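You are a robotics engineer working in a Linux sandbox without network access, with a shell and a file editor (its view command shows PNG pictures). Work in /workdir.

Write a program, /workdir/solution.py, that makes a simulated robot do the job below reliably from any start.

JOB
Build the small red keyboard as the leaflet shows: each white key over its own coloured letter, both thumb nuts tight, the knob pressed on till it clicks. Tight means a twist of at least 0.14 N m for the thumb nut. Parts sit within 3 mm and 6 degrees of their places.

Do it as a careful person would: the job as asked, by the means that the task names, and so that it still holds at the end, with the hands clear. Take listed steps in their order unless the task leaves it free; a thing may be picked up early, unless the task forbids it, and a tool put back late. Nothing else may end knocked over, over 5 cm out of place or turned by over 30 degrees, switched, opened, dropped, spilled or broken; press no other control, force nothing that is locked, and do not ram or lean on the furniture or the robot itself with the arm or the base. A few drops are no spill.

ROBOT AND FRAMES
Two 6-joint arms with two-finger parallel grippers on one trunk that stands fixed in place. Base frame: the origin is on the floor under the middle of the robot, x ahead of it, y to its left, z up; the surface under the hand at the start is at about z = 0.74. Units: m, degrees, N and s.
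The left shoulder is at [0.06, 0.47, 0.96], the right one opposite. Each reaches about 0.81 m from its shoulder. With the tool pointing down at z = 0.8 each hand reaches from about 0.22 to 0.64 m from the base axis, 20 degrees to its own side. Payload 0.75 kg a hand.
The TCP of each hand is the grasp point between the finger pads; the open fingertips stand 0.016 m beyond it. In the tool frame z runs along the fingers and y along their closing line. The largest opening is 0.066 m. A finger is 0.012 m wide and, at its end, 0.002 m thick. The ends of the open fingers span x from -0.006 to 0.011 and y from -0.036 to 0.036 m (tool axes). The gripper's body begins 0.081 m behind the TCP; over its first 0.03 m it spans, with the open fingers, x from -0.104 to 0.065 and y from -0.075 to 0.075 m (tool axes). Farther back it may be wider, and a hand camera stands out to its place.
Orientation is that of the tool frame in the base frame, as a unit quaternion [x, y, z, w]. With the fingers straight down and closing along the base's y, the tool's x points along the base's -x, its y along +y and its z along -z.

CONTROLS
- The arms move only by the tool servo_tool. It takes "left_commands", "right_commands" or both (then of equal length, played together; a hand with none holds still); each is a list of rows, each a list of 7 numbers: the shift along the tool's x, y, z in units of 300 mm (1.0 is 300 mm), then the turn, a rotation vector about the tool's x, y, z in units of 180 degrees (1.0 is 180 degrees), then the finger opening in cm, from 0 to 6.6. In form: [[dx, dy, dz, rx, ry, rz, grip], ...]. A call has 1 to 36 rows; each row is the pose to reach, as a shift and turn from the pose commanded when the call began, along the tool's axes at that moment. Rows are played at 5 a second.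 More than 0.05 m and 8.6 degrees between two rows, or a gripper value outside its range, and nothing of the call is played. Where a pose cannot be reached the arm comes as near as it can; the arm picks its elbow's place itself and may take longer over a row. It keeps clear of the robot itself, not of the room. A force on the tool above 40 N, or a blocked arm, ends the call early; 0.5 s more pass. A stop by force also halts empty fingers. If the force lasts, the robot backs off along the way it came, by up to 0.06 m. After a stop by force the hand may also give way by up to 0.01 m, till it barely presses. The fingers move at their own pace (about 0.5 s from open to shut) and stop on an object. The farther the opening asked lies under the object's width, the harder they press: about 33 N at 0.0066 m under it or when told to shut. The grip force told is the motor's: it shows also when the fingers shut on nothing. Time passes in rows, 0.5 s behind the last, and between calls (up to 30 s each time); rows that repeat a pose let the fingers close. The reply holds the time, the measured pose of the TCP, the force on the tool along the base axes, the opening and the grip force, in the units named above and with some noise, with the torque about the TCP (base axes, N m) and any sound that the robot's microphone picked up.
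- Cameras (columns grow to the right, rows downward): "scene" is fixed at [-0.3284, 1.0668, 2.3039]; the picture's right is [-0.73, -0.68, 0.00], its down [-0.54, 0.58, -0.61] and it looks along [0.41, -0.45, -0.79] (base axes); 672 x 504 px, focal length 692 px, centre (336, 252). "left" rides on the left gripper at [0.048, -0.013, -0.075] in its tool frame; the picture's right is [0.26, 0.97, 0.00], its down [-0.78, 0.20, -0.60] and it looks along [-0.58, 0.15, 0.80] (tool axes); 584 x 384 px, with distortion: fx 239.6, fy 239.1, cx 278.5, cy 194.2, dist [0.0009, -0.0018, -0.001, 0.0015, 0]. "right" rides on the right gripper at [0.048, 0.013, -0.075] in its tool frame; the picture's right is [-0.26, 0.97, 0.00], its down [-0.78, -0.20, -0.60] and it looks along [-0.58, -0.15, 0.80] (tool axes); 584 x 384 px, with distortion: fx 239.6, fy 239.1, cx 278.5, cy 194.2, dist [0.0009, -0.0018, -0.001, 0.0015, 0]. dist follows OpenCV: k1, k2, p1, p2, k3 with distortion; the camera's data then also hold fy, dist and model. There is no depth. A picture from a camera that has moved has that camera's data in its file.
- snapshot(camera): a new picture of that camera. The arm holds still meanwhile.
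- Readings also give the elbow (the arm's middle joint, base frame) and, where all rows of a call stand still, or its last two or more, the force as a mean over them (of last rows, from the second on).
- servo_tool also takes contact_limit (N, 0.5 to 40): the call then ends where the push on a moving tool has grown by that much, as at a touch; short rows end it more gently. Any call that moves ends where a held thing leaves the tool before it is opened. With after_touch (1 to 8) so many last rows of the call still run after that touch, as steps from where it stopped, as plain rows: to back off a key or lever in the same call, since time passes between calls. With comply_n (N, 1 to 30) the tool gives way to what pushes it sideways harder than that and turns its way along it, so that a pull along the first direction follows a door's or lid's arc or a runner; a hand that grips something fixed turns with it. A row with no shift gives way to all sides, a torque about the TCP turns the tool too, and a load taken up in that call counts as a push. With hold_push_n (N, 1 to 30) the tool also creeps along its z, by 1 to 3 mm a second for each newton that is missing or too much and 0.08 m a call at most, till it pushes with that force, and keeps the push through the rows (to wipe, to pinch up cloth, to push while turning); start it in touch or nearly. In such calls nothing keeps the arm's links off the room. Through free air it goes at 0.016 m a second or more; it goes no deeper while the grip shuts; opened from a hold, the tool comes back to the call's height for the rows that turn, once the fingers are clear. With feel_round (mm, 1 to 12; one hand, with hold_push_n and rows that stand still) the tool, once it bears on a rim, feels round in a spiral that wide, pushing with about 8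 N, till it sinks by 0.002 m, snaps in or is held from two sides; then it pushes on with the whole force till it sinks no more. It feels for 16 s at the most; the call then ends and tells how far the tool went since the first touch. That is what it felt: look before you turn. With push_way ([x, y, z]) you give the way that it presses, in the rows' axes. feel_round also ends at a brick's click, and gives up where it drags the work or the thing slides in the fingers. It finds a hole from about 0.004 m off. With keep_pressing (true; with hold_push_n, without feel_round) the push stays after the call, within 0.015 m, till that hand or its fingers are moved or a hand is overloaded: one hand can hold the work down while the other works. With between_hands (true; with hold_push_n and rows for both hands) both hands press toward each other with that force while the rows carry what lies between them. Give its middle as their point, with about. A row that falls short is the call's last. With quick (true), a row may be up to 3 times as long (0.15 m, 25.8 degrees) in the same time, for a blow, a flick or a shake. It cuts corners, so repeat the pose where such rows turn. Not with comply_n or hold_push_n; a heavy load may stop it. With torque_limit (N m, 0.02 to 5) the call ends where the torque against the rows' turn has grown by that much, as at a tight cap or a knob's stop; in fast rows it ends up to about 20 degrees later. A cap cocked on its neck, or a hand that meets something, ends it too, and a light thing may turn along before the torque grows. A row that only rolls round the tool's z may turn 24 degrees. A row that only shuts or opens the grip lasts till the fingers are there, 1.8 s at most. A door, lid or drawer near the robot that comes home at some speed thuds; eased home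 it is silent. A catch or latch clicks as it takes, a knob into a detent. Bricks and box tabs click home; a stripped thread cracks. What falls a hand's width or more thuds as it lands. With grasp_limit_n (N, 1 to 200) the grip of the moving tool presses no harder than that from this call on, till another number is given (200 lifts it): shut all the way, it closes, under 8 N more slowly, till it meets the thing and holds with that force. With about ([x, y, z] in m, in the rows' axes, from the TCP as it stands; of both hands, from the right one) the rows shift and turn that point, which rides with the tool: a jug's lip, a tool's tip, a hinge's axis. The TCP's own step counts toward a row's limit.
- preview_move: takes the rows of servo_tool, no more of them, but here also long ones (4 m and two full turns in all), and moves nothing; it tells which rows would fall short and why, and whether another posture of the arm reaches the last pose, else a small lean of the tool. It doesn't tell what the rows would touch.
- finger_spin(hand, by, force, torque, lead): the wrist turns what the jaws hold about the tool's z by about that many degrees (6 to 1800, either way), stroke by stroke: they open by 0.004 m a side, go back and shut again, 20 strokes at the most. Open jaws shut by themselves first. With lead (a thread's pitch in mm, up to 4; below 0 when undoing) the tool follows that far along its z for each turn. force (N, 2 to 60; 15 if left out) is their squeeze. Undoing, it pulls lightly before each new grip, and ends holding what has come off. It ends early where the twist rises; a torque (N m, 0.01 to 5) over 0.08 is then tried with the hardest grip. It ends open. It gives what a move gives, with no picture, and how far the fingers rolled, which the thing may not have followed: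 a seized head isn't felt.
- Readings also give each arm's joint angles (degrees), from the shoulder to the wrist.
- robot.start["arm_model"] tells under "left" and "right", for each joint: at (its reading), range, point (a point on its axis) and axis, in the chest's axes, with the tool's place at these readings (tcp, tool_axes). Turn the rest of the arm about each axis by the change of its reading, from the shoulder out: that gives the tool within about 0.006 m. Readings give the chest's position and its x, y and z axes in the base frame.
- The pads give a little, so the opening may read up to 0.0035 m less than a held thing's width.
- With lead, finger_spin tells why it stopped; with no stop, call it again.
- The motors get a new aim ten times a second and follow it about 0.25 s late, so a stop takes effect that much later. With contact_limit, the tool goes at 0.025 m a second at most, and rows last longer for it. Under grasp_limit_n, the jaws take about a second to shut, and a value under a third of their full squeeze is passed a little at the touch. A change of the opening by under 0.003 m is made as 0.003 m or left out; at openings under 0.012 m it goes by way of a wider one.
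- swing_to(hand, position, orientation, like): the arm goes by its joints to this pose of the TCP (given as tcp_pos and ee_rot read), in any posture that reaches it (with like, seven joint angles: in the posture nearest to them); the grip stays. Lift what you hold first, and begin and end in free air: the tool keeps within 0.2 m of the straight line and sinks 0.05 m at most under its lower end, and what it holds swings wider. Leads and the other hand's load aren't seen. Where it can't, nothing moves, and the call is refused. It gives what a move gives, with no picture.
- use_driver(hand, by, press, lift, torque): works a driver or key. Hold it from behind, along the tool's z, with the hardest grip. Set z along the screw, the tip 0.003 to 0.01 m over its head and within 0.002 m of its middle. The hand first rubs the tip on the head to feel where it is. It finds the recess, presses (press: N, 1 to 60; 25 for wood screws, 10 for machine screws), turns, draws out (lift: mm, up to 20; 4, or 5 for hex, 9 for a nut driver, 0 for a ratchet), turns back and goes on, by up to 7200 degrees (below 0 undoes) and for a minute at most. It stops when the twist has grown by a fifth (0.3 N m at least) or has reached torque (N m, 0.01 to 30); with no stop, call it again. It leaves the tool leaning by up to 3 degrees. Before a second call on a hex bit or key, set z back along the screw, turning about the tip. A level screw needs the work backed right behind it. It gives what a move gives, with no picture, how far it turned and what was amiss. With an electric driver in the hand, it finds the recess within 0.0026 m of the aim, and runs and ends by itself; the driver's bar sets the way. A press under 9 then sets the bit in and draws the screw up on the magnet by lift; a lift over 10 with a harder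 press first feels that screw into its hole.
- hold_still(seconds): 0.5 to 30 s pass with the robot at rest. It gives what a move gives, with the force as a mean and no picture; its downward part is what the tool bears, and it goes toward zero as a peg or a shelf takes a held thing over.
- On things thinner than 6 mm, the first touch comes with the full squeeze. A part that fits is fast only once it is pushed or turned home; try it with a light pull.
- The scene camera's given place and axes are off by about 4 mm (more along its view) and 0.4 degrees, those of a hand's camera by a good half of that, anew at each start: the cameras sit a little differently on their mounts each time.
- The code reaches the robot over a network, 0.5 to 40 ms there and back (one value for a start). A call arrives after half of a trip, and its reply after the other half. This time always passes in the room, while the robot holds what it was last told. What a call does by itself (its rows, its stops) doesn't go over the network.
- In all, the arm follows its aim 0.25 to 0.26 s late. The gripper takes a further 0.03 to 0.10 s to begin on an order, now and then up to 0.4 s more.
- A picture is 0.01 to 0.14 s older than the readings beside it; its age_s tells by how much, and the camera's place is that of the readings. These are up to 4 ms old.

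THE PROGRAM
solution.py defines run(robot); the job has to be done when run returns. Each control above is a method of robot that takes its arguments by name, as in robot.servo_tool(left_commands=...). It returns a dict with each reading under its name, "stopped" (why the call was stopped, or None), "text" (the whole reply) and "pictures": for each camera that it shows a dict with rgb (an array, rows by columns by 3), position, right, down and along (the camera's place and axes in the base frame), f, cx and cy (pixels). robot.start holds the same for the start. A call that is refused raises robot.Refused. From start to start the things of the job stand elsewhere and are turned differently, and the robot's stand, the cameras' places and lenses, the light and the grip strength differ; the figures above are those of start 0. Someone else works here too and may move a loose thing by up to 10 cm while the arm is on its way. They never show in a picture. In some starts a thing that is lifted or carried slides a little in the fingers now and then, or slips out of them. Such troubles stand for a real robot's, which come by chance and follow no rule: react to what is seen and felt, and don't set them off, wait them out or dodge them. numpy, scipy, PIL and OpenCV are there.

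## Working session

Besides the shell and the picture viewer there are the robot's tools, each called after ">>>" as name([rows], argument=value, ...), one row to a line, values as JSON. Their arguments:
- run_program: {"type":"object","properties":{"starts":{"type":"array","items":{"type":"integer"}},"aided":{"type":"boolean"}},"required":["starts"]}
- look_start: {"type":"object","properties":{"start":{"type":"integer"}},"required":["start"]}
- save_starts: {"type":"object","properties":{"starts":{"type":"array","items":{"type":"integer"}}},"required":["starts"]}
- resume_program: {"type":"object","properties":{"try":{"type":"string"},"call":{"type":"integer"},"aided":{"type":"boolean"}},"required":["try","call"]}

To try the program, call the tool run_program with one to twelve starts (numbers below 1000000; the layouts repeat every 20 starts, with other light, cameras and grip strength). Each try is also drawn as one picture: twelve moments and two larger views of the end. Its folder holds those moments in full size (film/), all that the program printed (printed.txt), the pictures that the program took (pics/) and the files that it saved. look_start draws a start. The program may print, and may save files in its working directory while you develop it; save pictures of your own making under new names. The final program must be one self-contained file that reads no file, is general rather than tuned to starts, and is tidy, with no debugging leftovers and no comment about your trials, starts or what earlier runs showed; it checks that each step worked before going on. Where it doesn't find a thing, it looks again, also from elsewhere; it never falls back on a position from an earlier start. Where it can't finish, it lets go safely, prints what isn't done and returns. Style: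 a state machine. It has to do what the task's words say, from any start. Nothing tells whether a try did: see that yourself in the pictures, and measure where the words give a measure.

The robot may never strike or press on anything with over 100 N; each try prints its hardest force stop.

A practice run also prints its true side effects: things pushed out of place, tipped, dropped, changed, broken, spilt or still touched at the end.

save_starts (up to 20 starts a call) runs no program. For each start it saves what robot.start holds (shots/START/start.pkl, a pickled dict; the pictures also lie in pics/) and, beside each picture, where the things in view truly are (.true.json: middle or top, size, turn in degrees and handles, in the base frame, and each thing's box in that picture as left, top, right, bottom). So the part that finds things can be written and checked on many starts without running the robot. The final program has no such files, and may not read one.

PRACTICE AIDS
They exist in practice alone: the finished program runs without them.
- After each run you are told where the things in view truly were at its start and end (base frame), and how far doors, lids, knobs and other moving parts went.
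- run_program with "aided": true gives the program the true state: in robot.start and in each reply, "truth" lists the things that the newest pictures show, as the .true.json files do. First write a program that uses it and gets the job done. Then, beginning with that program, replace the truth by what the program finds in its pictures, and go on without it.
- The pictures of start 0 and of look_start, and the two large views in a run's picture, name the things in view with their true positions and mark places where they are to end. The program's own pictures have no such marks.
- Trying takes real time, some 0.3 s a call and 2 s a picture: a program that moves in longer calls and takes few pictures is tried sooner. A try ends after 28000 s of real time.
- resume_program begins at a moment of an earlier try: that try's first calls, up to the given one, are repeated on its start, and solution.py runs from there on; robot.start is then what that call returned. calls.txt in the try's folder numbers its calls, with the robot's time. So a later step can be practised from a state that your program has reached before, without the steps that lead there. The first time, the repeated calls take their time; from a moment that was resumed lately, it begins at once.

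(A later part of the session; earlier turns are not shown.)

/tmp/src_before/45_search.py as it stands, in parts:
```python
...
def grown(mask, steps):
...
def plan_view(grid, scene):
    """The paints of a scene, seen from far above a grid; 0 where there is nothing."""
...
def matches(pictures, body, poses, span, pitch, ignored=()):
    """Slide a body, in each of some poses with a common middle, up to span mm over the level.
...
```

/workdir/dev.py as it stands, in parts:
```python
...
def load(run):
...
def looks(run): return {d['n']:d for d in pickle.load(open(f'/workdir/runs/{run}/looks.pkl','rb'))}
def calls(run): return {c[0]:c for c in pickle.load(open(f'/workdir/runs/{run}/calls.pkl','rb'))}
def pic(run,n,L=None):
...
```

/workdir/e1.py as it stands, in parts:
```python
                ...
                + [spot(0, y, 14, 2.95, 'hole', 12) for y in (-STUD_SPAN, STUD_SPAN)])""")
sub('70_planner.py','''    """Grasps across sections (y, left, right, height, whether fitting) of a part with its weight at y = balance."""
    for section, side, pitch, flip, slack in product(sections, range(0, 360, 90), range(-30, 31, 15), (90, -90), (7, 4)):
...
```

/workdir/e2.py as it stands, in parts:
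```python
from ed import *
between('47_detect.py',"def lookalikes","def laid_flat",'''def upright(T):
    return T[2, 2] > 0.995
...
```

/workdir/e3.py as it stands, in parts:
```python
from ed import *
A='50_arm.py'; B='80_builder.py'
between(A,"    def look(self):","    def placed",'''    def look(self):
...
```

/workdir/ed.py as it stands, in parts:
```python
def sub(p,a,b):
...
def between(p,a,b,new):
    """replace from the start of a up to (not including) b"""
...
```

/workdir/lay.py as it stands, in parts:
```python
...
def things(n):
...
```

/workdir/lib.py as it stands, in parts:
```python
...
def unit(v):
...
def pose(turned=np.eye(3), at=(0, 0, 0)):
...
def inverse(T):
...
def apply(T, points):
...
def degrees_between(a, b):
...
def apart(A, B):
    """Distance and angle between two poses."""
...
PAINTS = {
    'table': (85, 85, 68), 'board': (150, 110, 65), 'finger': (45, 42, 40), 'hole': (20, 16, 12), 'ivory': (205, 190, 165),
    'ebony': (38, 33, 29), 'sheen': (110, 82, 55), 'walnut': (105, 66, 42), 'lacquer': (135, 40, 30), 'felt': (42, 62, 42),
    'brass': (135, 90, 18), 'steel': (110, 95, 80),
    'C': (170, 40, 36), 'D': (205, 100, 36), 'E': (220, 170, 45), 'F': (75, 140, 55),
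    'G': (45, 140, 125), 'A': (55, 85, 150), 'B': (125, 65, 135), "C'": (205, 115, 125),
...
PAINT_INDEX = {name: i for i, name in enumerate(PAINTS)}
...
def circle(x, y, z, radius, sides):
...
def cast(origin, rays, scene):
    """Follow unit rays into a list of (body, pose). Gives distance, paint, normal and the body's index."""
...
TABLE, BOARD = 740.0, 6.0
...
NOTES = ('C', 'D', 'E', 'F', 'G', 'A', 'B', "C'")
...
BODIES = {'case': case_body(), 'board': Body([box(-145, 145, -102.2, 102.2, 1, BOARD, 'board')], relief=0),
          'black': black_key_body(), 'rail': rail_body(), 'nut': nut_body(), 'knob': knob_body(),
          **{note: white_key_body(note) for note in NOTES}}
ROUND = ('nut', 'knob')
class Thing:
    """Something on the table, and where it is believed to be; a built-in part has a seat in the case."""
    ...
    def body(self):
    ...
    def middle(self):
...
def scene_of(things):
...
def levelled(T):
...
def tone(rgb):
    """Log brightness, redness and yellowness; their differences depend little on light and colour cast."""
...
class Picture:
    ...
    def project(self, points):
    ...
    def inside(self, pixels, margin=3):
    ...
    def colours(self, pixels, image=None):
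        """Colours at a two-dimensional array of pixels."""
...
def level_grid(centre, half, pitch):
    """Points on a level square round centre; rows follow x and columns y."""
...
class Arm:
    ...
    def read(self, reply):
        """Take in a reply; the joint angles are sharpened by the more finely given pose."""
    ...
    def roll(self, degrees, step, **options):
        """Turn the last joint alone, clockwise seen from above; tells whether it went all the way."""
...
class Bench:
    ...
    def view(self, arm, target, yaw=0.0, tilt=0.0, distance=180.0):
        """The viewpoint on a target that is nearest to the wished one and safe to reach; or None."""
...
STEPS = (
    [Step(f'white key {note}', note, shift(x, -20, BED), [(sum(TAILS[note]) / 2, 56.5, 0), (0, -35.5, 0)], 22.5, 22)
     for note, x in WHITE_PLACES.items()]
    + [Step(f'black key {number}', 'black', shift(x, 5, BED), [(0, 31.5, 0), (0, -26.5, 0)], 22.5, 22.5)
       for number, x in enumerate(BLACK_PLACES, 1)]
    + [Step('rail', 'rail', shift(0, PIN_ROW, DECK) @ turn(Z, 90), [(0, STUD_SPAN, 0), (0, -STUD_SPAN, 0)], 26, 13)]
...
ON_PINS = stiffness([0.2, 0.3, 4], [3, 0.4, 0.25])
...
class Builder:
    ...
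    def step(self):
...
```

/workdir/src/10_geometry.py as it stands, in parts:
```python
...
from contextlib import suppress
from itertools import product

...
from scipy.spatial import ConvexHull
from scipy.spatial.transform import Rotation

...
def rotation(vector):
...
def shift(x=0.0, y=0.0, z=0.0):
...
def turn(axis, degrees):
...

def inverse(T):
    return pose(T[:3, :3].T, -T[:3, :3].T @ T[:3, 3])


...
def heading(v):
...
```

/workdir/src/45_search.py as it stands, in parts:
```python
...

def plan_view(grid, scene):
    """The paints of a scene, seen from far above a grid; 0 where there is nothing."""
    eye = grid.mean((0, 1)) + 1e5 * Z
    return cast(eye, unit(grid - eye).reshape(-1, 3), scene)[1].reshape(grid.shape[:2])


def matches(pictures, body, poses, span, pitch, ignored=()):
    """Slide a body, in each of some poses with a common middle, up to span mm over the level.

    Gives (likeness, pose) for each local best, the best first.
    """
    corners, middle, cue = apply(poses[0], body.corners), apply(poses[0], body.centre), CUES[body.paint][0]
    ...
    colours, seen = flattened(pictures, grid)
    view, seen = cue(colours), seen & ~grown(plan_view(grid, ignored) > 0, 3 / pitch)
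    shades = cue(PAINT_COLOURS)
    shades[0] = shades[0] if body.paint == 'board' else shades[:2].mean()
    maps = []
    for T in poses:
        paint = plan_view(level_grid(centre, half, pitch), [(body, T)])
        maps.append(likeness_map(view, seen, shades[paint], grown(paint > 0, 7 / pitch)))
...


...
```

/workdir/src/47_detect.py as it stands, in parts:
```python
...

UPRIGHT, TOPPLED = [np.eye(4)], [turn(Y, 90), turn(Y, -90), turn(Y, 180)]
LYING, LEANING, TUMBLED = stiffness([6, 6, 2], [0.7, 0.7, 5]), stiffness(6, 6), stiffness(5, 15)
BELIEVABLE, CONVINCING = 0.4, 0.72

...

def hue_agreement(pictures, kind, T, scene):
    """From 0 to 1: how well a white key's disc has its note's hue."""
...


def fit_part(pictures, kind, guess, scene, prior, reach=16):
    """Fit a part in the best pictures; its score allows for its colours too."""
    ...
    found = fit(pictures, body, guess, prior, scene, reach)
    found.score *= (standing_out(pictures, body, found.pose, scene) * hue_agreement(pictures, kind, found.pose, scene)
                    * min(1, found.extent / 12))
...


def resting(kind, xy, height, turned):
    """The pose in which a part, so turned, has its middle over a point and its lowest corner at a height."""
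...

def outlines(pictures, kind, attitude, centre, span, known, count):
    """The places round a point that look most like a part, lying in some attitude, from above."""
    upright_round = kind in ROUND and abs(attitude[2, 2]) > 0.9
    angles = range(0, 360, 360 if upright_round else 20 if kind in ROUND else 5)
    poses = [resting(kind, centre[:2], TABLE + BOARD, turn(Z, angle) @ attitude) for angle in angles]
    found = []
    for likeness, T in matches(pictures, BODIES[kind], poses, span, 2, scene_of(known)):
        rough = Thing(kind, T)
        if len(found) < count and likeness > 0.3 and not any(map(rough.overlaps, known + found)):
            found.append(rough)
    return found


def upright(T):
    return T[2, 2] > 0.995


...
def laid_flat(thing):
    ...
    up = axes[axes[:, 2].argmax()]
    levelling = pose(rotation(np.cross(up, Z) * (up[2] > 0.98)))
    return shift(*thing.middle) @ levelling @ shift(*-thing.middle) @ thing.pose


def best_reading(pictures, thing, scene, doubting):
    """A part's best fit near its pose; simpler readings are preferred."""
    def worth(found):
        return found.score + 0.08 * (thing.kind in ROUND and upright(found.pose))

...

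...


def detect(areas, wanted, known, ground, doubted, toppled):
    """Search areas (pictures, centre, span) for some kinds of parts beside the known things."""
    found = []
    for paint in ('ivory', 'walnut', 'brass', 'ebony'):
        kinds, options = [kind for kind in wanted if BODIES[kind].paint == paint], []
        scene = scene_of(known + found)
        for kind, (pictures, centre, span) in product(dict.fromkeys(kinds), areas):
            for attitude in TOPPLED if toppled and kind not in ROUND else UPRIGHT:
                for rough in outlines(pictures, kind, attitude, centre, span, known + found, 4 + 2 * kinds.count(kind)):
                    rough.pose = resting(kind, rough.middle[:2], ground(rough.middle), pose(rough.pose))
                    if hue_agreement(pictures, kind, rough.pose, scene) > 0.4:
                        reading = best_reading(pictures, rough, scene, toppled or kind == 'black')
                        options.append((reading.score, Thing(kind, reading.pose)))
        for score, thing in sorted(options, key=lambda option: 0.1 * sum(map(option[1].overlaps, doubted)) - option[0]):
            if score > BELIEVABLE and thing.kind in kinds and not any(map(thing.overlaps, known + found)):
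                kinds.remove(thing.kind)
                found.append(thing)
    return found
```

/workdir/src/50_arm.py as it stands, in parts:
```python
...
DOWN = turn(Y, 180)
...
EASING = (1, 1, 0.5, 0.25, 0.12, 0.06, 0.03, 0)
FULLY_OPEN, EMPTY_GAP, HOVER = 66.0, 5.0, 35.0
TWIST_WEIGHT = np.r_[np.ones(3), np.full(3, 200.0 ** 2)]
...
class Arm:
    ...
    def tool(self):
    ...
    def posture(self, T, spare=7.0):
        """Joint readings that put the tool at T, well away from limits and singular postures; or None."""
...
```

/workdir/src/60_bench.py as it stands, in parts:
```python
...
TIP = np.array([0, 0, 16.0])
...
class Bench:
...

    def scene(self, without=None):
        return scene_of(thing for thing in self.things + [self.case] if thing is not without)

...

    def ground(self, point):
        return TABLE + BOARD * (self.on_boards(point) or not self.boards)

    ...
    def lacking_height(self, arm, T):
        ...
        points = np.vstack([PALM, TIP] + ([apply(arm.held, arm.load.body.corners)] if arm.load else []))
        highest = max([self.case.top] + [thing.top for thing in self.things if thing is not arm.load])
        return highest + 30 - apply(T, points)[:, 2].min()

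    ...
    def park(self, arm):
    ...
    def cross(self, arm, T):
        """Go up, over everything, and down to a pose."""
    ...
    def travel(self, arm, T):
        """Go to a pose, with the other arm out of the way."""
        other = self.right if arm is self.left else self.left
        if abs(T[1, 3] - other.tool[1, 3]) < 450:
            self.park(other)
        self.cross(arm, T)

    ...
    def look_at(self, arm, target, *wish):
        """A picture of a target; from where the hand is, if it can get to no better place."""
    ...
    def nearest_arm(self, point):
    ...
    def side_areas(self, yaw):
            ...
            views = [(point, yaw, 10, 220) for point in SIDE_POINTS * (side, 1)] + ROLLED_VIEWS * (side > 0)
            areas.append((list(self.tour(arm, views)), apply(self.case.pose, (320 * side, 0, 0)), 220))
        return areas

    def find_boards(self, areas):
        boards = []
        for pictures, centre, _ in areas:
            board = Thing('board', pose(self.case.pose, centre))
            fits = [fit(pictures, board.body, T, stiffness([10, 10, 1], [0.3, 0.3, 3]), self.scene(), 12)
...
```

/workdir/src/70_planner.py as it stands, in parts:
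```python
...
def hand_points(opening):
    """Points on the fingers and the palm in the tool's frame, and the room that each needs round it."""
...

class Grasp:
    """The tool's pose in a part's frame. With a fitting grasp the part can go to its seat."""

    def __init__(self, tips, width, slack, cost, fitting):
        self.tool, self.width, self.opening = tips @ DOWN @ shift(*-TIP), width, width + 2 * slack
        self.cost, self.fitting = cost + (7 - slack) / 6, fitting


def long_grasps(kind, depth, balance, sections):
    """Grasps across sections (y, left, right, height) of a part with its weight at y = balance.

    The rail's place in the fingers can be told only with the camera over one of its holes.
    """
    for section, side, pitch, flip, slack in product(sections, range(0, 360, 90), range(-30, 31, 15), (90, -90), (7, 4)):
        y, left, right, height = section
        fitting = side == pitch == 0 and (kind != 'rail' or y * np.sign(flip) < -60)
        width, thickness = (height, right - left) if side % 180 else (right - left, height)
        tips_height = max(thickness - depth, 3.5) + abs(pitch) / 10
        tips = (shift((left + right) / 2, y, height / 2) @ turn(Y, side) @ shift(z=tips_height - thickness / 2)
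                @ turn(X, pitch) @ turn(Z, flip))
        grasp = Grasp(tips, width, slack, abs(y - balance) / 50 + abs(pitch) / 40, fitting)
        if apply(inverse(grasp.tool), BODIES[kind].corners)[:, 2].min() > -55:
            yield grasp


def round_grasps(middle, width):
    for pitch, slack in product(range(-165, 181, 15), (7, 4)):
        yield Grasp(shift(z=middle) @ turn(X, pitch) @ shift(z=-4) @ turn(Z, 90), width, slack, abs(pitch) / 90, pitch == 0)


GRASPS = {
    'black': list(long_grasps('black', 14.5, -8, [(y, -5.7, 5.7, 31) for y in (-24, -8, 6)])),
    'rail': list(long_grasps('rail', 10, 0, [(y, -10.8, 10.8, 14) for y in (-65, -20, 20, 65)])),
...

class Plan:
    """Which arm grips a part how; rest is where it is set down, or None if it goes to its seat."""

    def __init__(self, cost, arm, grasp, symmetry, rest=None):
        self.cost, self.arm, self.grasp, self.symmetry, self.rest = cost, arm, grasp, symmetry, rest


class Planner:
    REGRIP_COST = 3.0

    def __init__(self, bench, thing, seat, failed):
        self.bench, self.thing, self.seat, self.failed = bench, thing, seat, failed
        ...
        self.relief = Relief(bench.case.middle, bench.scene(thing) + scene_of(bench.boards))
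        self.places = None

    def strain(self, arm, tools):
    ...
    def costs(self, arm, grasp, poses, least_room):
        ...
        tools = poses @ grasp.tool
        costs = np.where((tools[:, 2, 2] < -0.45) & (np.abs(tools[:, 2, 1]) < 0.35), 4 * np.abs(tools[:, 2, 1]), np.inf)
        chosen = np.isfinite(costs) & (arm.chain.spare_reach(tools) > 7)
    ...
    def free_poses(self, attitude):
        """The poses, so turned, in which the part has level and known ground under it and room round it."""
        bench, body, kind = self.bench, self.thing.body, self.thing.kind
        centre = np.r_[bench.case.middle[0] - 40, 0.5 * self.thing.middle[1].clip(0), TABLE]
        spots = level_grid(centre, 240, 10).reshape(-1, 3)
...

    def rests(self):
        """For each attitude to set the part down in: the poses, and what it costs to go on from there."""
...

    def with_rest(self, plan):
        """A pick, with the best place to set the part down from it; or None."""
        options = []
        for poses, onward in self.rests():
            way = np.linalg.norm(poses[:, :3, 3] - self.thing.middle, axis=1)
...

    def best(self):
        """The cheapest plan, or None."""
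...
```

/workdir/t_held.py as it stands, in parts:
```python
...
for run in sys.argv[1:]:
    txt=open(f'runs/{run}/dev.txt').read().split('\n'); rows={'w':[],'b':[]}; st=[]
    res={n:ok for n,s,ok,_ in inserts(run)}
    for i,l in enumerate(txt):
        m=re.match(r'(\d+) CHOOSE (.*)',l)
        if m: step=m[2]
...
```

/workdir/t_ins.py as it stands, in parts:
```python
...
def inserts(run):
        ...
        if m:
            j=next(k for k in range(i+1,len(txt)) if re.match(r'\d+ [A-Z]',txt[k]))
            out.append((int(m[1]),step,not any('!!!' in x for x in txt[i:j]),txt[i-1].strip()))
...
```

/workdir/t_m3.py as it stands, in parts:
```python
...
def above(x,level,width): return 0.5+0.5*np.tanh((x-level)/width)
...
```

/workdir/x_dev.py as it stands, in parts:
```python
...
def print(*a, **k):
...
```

```bash
cd /workdir; cat ed.py; cp -r src /tmp/src_029; python - <<'E'
from ed import *
# --- marks
between('47_detect.py','def hue_agreement(','def fit_part(','''def top_tones(pictures, kind, T, points, scene):
    """For each picture: the tones at rows of points on a part's top, and which of them are in view."""
    points = apply(T, points)
    for picture in pictures:
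        pixels, sight = picture.project(points), points - picture.eye
        reach = cast(picture.eye, unit(sight).reshape(-1, 3), [(BODIES[kind], T), *scene, *picture.hidden])[0]
        free = reach.reshape(pixels.shape[:2]) > np.linalg.norm(sight, axis=2) - 2
        yield tone(picture.colours(pixels)), free & picture.inside(pixels) & (unit(sight) @ T[:3, 2] < -0.25)


def hue_agreement(pictures, kind, T, scene):
    """From 0 to 1: how well a white key's disc has its note's hue."""
    rings = [circle(0, -53.5, 20.1, 6.2, 12), circle(0, -32, 20.1, 6.2, 12)]
    contrasts = [np.median(tones[0, free[0], 1:], axis=0) - np.median(tones[1, free[1], 1:], axis=0)
                 for tones, free in top_tones(pictures, kind, T, rings, scene) if free.sum(1).min() > 4]
    if not contrasts:
        return UNSEEN_MARK
    seen, expected = np.mean(contrasts, axis=0), (tone(np.array(PAINTS[kind])) - tone(np.array(PAINTS['ivory'])))[1:]
    return np.exp(-(degrees_between(seen, expected) / 70) ** 2) * min(1, np.linalg.norm(seen) / 0.08)


def hole_agreement(pictures, kind, T, scene):
    """Up to 1: how plainly a black key shows the pin hole that tells its ends apart."""
    contrasts = []
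    for tones, free in top_tones(pictures, kind, T, level_grid(np.array([0, 31.5, 20.1]), 7, 0.5), scene):
        if free[10:19, 10:19].all():
            patch = cv2.blur(tones, (4, 4))
            steps = [np.linalg.norm(patch - np.roll(patch, cells, axis), axis=2) for cells, axis in product((7, -7), (0, 1))]
            contrasts.append(np.min(steps, axis=0)[12:17, 9:20].max())
    return min(1, 0.55 + 1.8 * max(contrasts)) if contrasts else UNSEEN_MARK


def mark_agreement(pictures, kind, T, scene):
    test = hue_agreement if kind in NOTES else hole_agreement if kind == 'black' else None
    return test(pictures, kind, T, scene) if test else 1.0


''')
sub('47_detect.py',"BELIEVABLE, CONVINCING = 0.4, 0.72","BELIEVABLE, CONVINCING, UNSEEN_MARK = 0.4, 0.72, 0.85")
sub('47_detect.py',"found.pose, scene) * hue_agreement(pictures, kind, found.pose, scene)","found.pose, scene) * mark_agreement(pictures, kind, found.pose, scene)")
sub('47_detect.py',"if hue_agreement(pictures, kind, rough.pose, scene) > 0.4:","if mark_agreement(pictures, kind, rough.pose, scene) > 0.4:")
E
cat > t_seat.py <<'E'
from dev import *
import re
# scores of seated parts and of empty seats in the pictures of the check state
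for run in sys.argv[1:]:
    L=looks(run); C=calls(run); txt=open(f'runs/{run}/dev.txt').read().split('\n'); out=[]
    for i,l in enumerate(txt):
        m=re.match(r'(\d+) CHOOSE (.*)',l)
        if m: step=[s for s in STEPS if s.name==m[2]][0]
        m=re.match(r'(\d+) CHECK',l)
        if not m: continue
        end=int(next(x for x in txt[i+1:] if re.match(r'\d+ [A-Z]',x)).split()[0]); ns=[n for n in L if int(m[1])<n<=end]
        P=[pic(run,n,L) for n in ns]; p=P[-1]; others=[t for t in p.things if t is not p.part and np.linalg.norm(t.pose[:3,3]-(p.case.pose@step.seat)[:3,3])>3]
        r=[]
        for q in P:
            f=fit_part([q],step.kind,q.case.pose@step.seat,scene_of(others+[q.case]),ON_PINS,14); r.append('%.2f/%+.0f'%(f.score,(inverse(q.case.pose@step.seat)@f.pose)[2,3]))
        nx=STEPS[(STEPS.index(step)+1)%len(STEPS)]
        if nx.kind=='black':
            for q in P:
                f=fit_part([q],nx.kind,q.case.pose@nx.seat,scene_of(q.things+[q.case]),ON_PINS,14); r.append('e%.2f'%f.score)
        out.append(step.name.split()[-1]+':'+','.join(r))
    print(run[-3:],' '.join(out))
E
export OMP_NUM_THREADS=1 OPENBLAS_NUM_THREADS=1; (python t_seat.py 029_start10{1,5,9} 027_start{0,1,2} &  python t_seat.py 029_start11{3,5,9} 027_start{3,4,7}; wait)
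```

```text
def sub(p,a,b):
    p='/workdir/'+(p if p.startswith('x_') else 'src/'+p); s=open(p).read(); assert s.count(a)==1,(p,a,s.count(a)); open(p,'w').write(s.replace(a,b))
def between(p,a,b,new):
    """replace from the start of a up to (not including) b"""
    p='/workdir/'+(p if p.startswith('x_') else 'src/'+p); s=open(p).read(); assert s.count(a)==1,(p,a,s.count(a)); i=s.index(a); j=s.index(b,i+1) if b else len(s); open(p,'w').write(s[:i]+new+s[j:])
101 C:0.83/+1 D:0.82/+1 E:0.83/-0 F:0.85/+0 G:0.82/+0 A:0.82/+1 B:0.83/+1 C':0.84/+0,e0.20 1:0.68/+5,0.61/+0,e0.22,e0.46 2:0.69/+6,0.60/+1,e0.19,e0.44
105 C:0.86/-0 D:0.85/-0 E:0.85/-0 F:0.85/-0 G:0.85/+0 A:0.85/+0 B:0.84/-0 C':0.84/-0,e0.11 1:0.68/+0,e0.22 2:0.71/+6,0.61/-3,e0.19,e0.70 3:0.67/+7,0.68/+2,e0.25,e0.76 4:0.67/+0,e0.29 5:0.67/+8,0.64/+2
109 C:0.86/+0 D:0.84/+0 E:0.84/-0 F:0.86/+0 G:0.85/-0 A:0.84/-0 B:0.85/-1 C':0.85/-1,e0.00 1:0.71/+0,e0.24 2:0.70/+5,0.59/+2,e0.20,e0.37 2:0.00/-2,0.00/+2,e0.20,e0.48
rt0 rail:0.42/-4 nut:0.67/+5 nut:0.68/+4 knob:0.76/+1
rt1 rail:0.39/+1 nut:0.77/+3 nut:0.71/+3 knob:0.73/+1
rt2 rail:0.51/+0 nut:0.74/-1 nut:0.11/+4 knob:0.75/+0
113 C:0.84/+0 D:0.83/+0 E:0.83/+0 F:0.85/+0 G:0.83/+0 A:0.83/-0 B:0.83/+1 C':0.85/+0,e0.05 1:0.73/+5,0.64/+1,e0.21,e0.53 2:0.69/+5,0.59/-1,e0.24,e0.72 3:0.70/+6,0.68/+2,e0.55,e0.51 3:0.22/+8,0.23/-10,e0.28,e0.73 3:0.53/+6,0.47/+2,e0.27,e0.73
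115 C:0.85/+0 D:0.83/+0 E:0.82/+0 F:0.85/+0 G:0.84/+0 A:0.84/+0 B:0.83/+0 C':0.85/-1,e0.02 1:0.66/+5,0.66/+2,e0.27,e0.47 2:0.67/+4,0.66/-0,e0.25,e0.73 3:0.66/+5,0.71/+2,e0.29,e0.68
119 C:0.85/+0 D:0.85/+0 E:0.83/+0 F:0.86/-0 G:0.85/+0 A:0.85/+0 B:0.84/-0 C':0.85/-0,e0.16 1:0.75/+2,0.61/+1,e0.26,e0.51 2:0.70/+6,0.64/+2,e0.20,e0.37 2:0.75/+6,0.00/+0,e0.23,e0.41
rt3 rail:0.42/+0 nut:0.67/+7 nut:0.82/+3 knob:0.76/-0
rt4 rail:0.46/-0 nut:0.74/+3 nut:0.10/+1 knob:0.70/+1
rt7 rail:0.38/+0 nut:0.82/+1 nut:0.60/+8 knob:0.78/-0
```

```bash
cd /workdir; python - <<'E'
from ed import *
# --- geometry helper
sub('10_geometry.py','''def inverse(T):''','''def turned_onto(a, b):
    """The shortest turn that brings one direction onto another."""
    return turn(unit(np.cross(a + 1e-6 * np.array([1, 2, 3]), b)), degrees_between(a, b))


def inverse(T):''')
between('47_detect.py',"    levelling = pose(rotation(","\n\ndef best_reading","""    levelling = turned_onto(up, Z) if up[2] > 0.98 else np.eye(4)
    return shift(*thing.middle) @ levelling @ shift(*-thing.middle) @ thing.pose
""")
# --- search at two levels
between('45_search.py','def plan_view(','def matches(','''def plan_view(grid, scene):
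    """The paints and heights of a scene, seen from far above a grid; the paint is 0 where there is nothing."""
    eye = grid.mean((0, 1)) + 1e5 * Z
    rays = unit(grid - eye).reshape(-1, 3)
    distance, paint = cast(eye, rays, scene)[:2]
    return paint.reshape(grid.shape[:2]), (eye[2] + distance * rays[:, 2]).reshape(grid.shape[:2])


''')
sub('45_search.py',"def matches(pictures, body, poses, span, pitch, ignored=()):","def matches(pictures, body, poses, span, pitch, known=()):")
sub('45_search.py',"""    Gives (likeness, pose)""","""    Known things that are in its way or have its paint are ignored. Gives (likeness, pose)""")
sub('45_search.py',"""    view, seen = cue(colours), seen & ~grown(plan_view(grid, ignored) > 0, 3 / pitch)
""","""    paint, height = plan_view(grid, known)
    ignored = (height > corners[:, 2].min() + 5) | (paint == PAINT_INDEX[body.paint])
    view, seen = cue(colours), seen & ~grown(ignored, 3 / pitch)
""")
sub('45_search.py',"paint = plan_view(level_grid(centre, half, pitch), [(body, T)])","paint = plan_view(level_grid(centre, half, pitch), [(body, T)])[0]")
between('47_detect.py','def outlines(','def upright(','''def outlines(pictures, kind, attitude, centre, span, known, count):
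    """The places on the level round a point that look most like a part, lying in some attitude, from above."""
    upright_round = kind in ROUND and abs(attitude[2, 2]) > 0.9
    angles = range(0, 360, 360 if upright_round else 20 if kind in ROUND else 5)
    poses = [resting(kind, centre[:2], centre[2], turn(Z, angle) @ attitude) for angle in angles]
    found = []
    for likeness, T in matches(pictures, BODIES[kind], poses, span, 2, scene_of(known)):
        rough = Thing(kind, T)
        if len(found) < count and likeness > 0.3 and not any(map(rough.overlaps, found)):
            found.append(rough)
    return found


''')
between('47_detect.py','def detect(',None,'''def detect(areas, wanted, known, ground, doubted, toppled):
    """Search areas (pictures, centre, span) for some kinds of parts beside the known things."""
    found = []
    for paint in ('ivory', 'walnut', 'brass', 'ebony'):
        kinds, options = [kind for kind in wanted if BODIES[kind].paint == paint], []
        scene = scene_of(known + found)
        for kind, (pictures, centre, span) in product(dict.fromkeys(kinds), areas):
            for attitude in ATTITUDES if toppled and kind not in ROUND else ATTITUDES[:1]:
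                for rough in outlines(pictures, kind, attitude, centre, span, known + found, 4 + 2 * kinds.count(kind)):
                    under = plan_view(apply(rough.pose, rough.body.core)[None], scene)[1]
                    height = max(ground(rough.middle), np.sort(under[0])[int(0.7 * under.size)])
                    rough.pose = resting(kind, rough.middle[:2], height, pose(rough.pose))
                    if abs(height - centre[2]) < 19 and mark_agreement(pictures, kind, rough.pose, scene) > 0.4:
                        reading = best_reading(pictures, rough, scene, toppled or kind == 'black')
                        options.append((reading.score, Thing(kind, reading.pose)))
        for score, thing in sorted(options, key=lambda option: 0.1 * sum(map(option[1].overlaps, doubted)) - option[0]):
            if score > BELIEVABLE and thing.kind in kinds and not any(map(thing.overlaps, known + found)):
                kinds.remove(thing.kind)
                found.append(thing)
    return found


''')
sub('47_detect.py',"UPRIGHT, TOPPLED = [np.eye(4)], [turn(Y, 90), turn(Y, -90), turn(Y, 180)]","ATTITUDES = [turn(Y, roll) for roll in (0, 90, -90, 180)]")
sub('60_bench.py',"apply(self.case.pose, (320 * side, 0, 0)), 220))","apply(self.case.pose, (320 * side, 0, BOARD)), 220))")
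sub('60_bench.py',"board = Thing('board', pose(self.case.pose, centre))","board = Thing('board', levelled(pose(self.case.pose, centre)))")
sub('60_bench.py','''    def ground(self, point):''','''    def on_case(self, thing):
        return (np.abs(apply(inverse(self.case.pose), thing.middle)[:2]) < self.case.body.high[:2]).all()

    def ground(self, point):''')
sub('60_bench.py',"""        highest = max([self.case.top] + [thing.top for thing in self.things if thing is not arm.load])
""","""        highest = max(thing.top for thing in self.things + [self.case] if thing not in (self.left.load, self.right.load))
""")
sub('60_bench.py',"""        other = self.right if arm is self.left else self.left
        if abs(T[1, 3] - other.tool[1, 3]) < 450:
            self.park(other)
""","""        if abs(T[1, 3] - self.other(arm).tool[1, 3]) < 450:
            self.park(self.other(arm))
""")
sub('60_bench.py','''    def scene(self, without=None):''','''    def other(self, arm):
        return self.right if arm is self.left else self.left

    def scene(self, without=None):''')
sub('60_bench.py','''    def find_boards(self, areas):''','''    def area_round(self, point, yaw):
        """Pictures of the surroundings of a point."""
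        arm, centre = self.nearest_arm(point), np.r_[point[:2], TABLE + BOARD]
        return [self.look_at(arm, centre + (x, y, 10), yaw + more, 10, 220)
                for x, y, more in ((-50, 0, 0), (40, 60, 30), (40, -60, -30))], centre, 150

    def find_boards(self, areas):''')
# --- planner
between('70_planner.py','class Grasp:','def round_grasps','''class Grasp:
    """The tool's pose in a part's frame. With a fitting grasp the part can go to its seat."""

    def __init__(self, tips, width, slack, cost, fitting):
        self.tool, self.width, self.opening = tips @ DOWN @ shift(*-TIP), width, width + 2 * slack
        self.cost, self.fitting = cost + (7 - slack) / 6, fitting

    def clear_of(self, other):
        """Whether two hands can have these grasps at the same time."""
        hands = [apply(grasp.tool, hand_points(opening)[0]) for grasp, opening in ((self, self.width), (other, other.opening))]
        return cdist(*hands).min() > 15


def long_grasps(kind, depth, balance, sections):
    """Grasps across sections (y, left, right, height) of a part with its weight at y = balance.

    The rail's place in the fingers can be told only with the camera over one of its holes.
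    """
    for section, side, pitch, flip, slack in product(sections, range(0, 360, 90), range(-30, 31, 15), (90, -90), (7, 4)):
        y, left, right, height = section
        fitting = side == pitch == 0 and height > BODIES[kind].high[2] - 1 and (kind != 'rail' or y * np.sign(flip) < -60)
        width, thickness = (height, right - left) if side % 180 else (right - left, height)
        tips_height = max(thickness - depth, 3.5) + abs(pitch) / 10
        tips = (shift((left + right) / 2, y, height / 2) @ turn(Y, side) @ shift(z=tips_height - thickness / 2)
                @ turn(X, pitch) @ turn(Z, flip))
        grasp = Grasp(tips, width, slack, abs(y - balance) / 50 + abs(pitch) / 40, fitting)
        if apply(inverse(grasp.tool), BODIES[kind].corners)[:, 2].min() > -55:
            yield grasp


''')
sub('10_geometry.py',"from scipy.spatial.transform","from scipy.spatial.distance import cdist\nfrom scipy.spatial.transform")
sub('70_planner.py',"[(y, -5.7, 5.7, 31) for y in (-24, -8, 6)]","[(y, -5.7, 5.7, 31) for y in (-24, -8, 6)] + [(30, -5.7, 5.7, 20)]")
between('70_planner.py','class Plan:','class Planner:','''class Plan:
    """Which arm grips a part how, and where it brings it: to its seat if rest is None.

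    At its rest the part is set down, or else taken over by the other hand with the onward plan.
    """

    def __init__(self, cost, arm, grasp, symmetry=np.eye(4), rest=None, onward=None):
        self.cost, self.arm, self.grasp, self.symmetry, self.rest, self.onward = cost, arm, grasp, symmetry, rest, onward


''')
sub('70_planner.py',"    REGRIP_COST = 3.0\n","    REGRIP_COST, MEETING_POINT = 3.0, (350, 0, 930)\n")
sub('70_planner.py',"        self.places = None\n","        self.toppled = thing.pose[2, 2] < 0.7\n")
sub('70_planner.py',"np.abs(tools[:, 2, 1]) < 0.35","np.abs(tools[:, 2, 1]) < 0.6")
sub('70_planner.py',"0.5 * self.thing.middle[1].clip(0), TABLE]","0 if self.toppled and kind not in ROUND else 0.5 * self.thing.middle[1].clip(0), TABLE]")
between('70_planner.py','    def rests(self):','    def with_rest(','''    @cached_property
    def rests(self):
        """For each attitude to set the part down in: the poses, and what it costs to go on from there.

        A round part rights itself from a lean, and is turned over by way of lying on its side.
        """
        kind, (poses, costs) = self.thing.kind, self.free_poses(np.eye(4))
        onward = [cost + self.costs(self.bench.left, grasp, poses, 1) for grasp, cost in self.fitting().items()]
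        costs = costs + np.min(onward + [np.full(len(poses), np.inf)], axis=0)
        best = np.argsort(costs)[:min(1200, np.isfinite(costs).sum())]
        rests = [(poses[best], costs[best])]
        if kind in ROUND:
            rests += [(poses[best] @ resting(kind, (0, 0), 0, turn(X, lean)), costs[best] + abs(lean) / 12)
                      for lean in (20, -20, 40, -40)]
        if kind in ROUND and self.thing.pose[2, 2] < -0.3:
            poses, costs = self.free_poses(turn(X, 90))
            onward = [self.costs(arm, grasp, poses, 4) for arm, grasp in product(self.bench.arms, self.grasps)
                      if -0.9 < grasp.tool[2, 2] < -0.7 and grasp.tool[1, 2] < 0 and grasp.opening > grasp.width + 10]
            rests.append((poses, costs + np.min(onward, axis=0) + 2 * self.REGRIP_COST))
        return rests

''')
sub('70_planner.py',"for poses, onward in self.rests():","for poses, onward in self.rests:")
sub('10_geometry.py',"from itertools import product","from functools import cached_property\nfrom itertools import product")
between('70_planner.py','    def best(self):',None,'''    def meeting(self, giving, taking):
        """A cost, and the pose in the air at which a part is most easily passed from one hand to the other."""
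        across = giving.grasp.tool[:3, 2] - taking.grasp.tool[:3, 2]
        facing, options = turned_onto(across, np.sign(taking.arm.chain.shoulder[1]) * Y), [(np.inf, None)]
        for roll in range(0, 360, 20):
            T = shift(*self.MEETING_POINT) @ turn(Y, roll) @ facing @ shift(*-self.thing.body.centre)
            tools = [(plan.arm, T @ plan.grasp.tool @ shift(z=-back)) for plan in (giving, taking) for back in (0, BACK_OFF)]
            postures = [arm.posture(tool, 20) if tool[2, 2] < 0.1 else None for arm, tool in tools]
            if all(joints is not None for joints in postures):
                options.append((sum(0.1 * joints[3] ** 2 + 0.05 * joints[5] ** 2 + 0.2 / joints[4] for joints in postures), T))
        return min(options, key=lambda option: option[0])

    def hand_overs(self, picks):
        """Plans in which the other hand takes a toppled part by its top and sets it down upright."""
        from_top = [grasp for grasp in self.grasps if grasp.tool[2, 2] < -0.99 and grasp.opening > grasp.width + 10]
        takings = list(filter(None, (self.with_rest(Plan(0, arm, grasp)) for arm, grasp in product(self.bench.arms, from_top))))
        pairs = [(giving, taking) for giving, taking in product(picks, takings)
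                 if giving.arm is not taking.arm and giving.grasp.clear_of(taking.grasp)]
        for giving, taking in sorted(pairs, key=lambda pair: pair[0].cost + pair[1].cost)[:16]:
            cost, meeting = self.meeting(giving, taking)
            if meeting is not None:
                yield Plan(giving.cost + taking.cost + cost, giving.arm, giving.grasp, giving.symmetry, meeting, taking)

    def best(self):
        """The cheapest plan, or None."""
        fitting, plans = self.fitting(), []
        for plan in self.picks([self.bench.left], fitting):
            plans.append(Plan(plan.cost + fitting[plan.grasp], plan.arm, plan.grasp, plan.symmetry))
        if min([plan.cost for plan in plans], default=np.inf) > self.REGRIP_COST + 1:
            cheapest = {}
            for plan in self.picks(self.bench.arms, self.grasps):
                cheapest.setdefault((plan.arm, plan.grasp), plan)
            picks = list(cheapest.values())[:50]
            plans += filter(None, map(self.with_rest, picks))
            if not plans and self.thing.kind not in ROUND:
                plans += self.hand_overs(picks)
        return min(plans, key=lambda plan: plan.cost, default=None)


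''')
sub('50_arm.py',"FULLY_OPEN, EMPTY_GAP, HOVER = 66.0, 5.0, 35.0","FULLY_OPEN, EMPTY_GAP, HOVER, BACK_OFF = 66.0, 5.0, 35.0, 55.0")
E
cat > t_ho.py <<'E'
from dev import *
B=pickle.load(open('/tmp/bench%s.pkl'%sys.argv[1],'rb'))
for kind,roll in [(k,r) for k in sys.argv[2].split(',') for r in (90,-90,180)]:
  for th in [t for t in B.things if t.kind==kind][:3]:
    keep=th.pose; st=[s for s in STEPS if s.kind==kind][0]
    th.pose=resting(kind,th.middle[:2],746,turn(Z,heading(th.pose[:3,1])-90)@turn(Y,roll)); t=time.time()
    pl=Planner(B,th,st.seat,[]).best()
    if pl is None: print(kind,roll,th.middle.round(),'NONE')
    else:
        o=pl.onward; s='%s %d %s %s %.1f y%d p%d'%(kind,roll,th.middle.round(),pl.arm.side,pl.cost,apply(pl.grasp.tool,TIP)[1],np.degrees(np.arcsin(pl.grasp.tool[1,2])))
        if o: print(s,'y%d'%apply(o.grasp.tool,TIP)[1],np.degrees(pl.arm.posture(pl.rest@pl.grasp.tool)).round(),np.degrees(o.arm.posture(pl.rest@o.grasp.tool)).round(),o.rest[:2,3].round(),'%.0fs'%(time.time()-t))
        else: print(s,'rest tilt',degrees_between(pl.rest[:3,2],Z).round())
    th.pose=keep
E
export OMP_NUM_THREADS=1 OPENBLAS_NUM_THREADS=1; python t_ho.py 8 F,G,black,nut,knob
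```

```text
F 90 [ 471. -268.  757.] right 8.2 y3 p-30 y-52 [36. 40. 73. 66. 79. 34.] [  33.   45.   74.   69.   78. -119.] [356. -70.] 3s
F -90 [ 471. -268.  757.] right 8.3 y3 p-14 y-52 [39. 36. 77. 62. 70. 28.] [41. 26. 89. 65. 67. 15.] [356. -70.] 3s
F 180 [ 471. -268.  756.] right 9.2 y3 p-30 y-52 [ 36.  35. 101. 104.  68. 100.] [ 38.  33. 112. 112.  69. -86.] [356. -70.] 4s
G 90 [415. 619. 757.] left 7.8 y-52 p0 y3 [41. 26. 87. 64. 67. 32.] [39. 35. 78. 61. 69. 27.] [286.  40.] 4s
G -90 [415. 619. 757.] left 8.7 y-52 p0 y3 [  34.   48.   65.   66.   78. -145.] [37. 38. 75. 65. 76. 32.] [346. -70.] 3s
G 180 [415. 619. 756.] left 8.7 y-30 p0 y3 [ 40.  28. 114. 130.  66.   9.] [ 40.  34. 112. 127.  69.   4.] [286.  40.] 4s
black 90 [418. 577. 752.] left 8.4 y-24 p0 y30 [40. 31. 83. 64. 67. 31.] [38. 40. 73. 61. 69. 27.] [346. -20.] 3s
black 90 [ 442. -179.  752.] right 7.6 y-24 p0 y30 [36. 47. 67. 69. 83. 37.] [  38.   39.   75.   72.   80. -138.] [286.  20.] 3s
black 90 [434. 415. 752.] left 8.4 y-24 p0 y30 [40. 31. 83. 64. 67. 31.] [38. 40. 73. 61. 69. 27.] [346. -20.] 3s
black -90 [418. 577. 752.] left 8.5 y-24 p0 y30 [  36.   43.   71.   67.   76. -145.] [40. 34. 79. 66. 74. 33.] [286.  20.] 3s
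black -90 [ 442. -179.  752.] right 6.7 y-24 p15 y30 [40. 30. 83. 62. 68. 28.] [37. 39. 76. 64. 69. 43.] [286.  20.] 3s
black -90 [434. 415. 752.] left 8.4 y-24 p0 y30 [36. 43. 70. 67. 76. 35.] [40. 34. 79. 66. 74. 33.] [286.  20.] 3s
black 180 [418. 577. 762.] left 8.4 y-24 p0 y6 [ 38.  34. 108. 127.  67.  91.] [ 41.  34. 113. 128.  69. -97.] [286.  20.] 5s
black 180 [ 442. -179.  762.] right 7.6 y-24 p30 y6 [ 38.  26. 107. 104.  56.  65.] [ 39.  29. 108. 111.  56.  63.] [286.  20.] 4s
black 180 [434. 415. 762.] left 8.0 y-24 p0 y6 [ 38.  34. 108. 127.  67.  91.] [ 41.  34. 113. 128.  69. -97.] [286.  20.] 5s
nut 90 [ 505. -124.  757.] right 26.6 y-3 p-75 rest tilt 40.0
nut 90 [319. -35. 757.] right 7.5 y-3 p-59 rest tilt 20.0
nut -90 [ 505. -124.  757.] right 9.8 y-3 p-59 rest tilt 20.0
nut -90 [319. -35. 757.] left 6.8 y-3 p-59 rest tilt 20.0
nut 180 [ 505. -124.  753.] NONE
nut 180 [319. -35. 753.] NONE
knob 90 [ 364. -185.  759.] right 7.3 y3 p75 rest tilt 20.0
knob -90 [ 364. -185.  759.] right 5.8 y-2 p-44 rest tilt 0.0
knob 180 [ 364. -185.  756.] NONE
```

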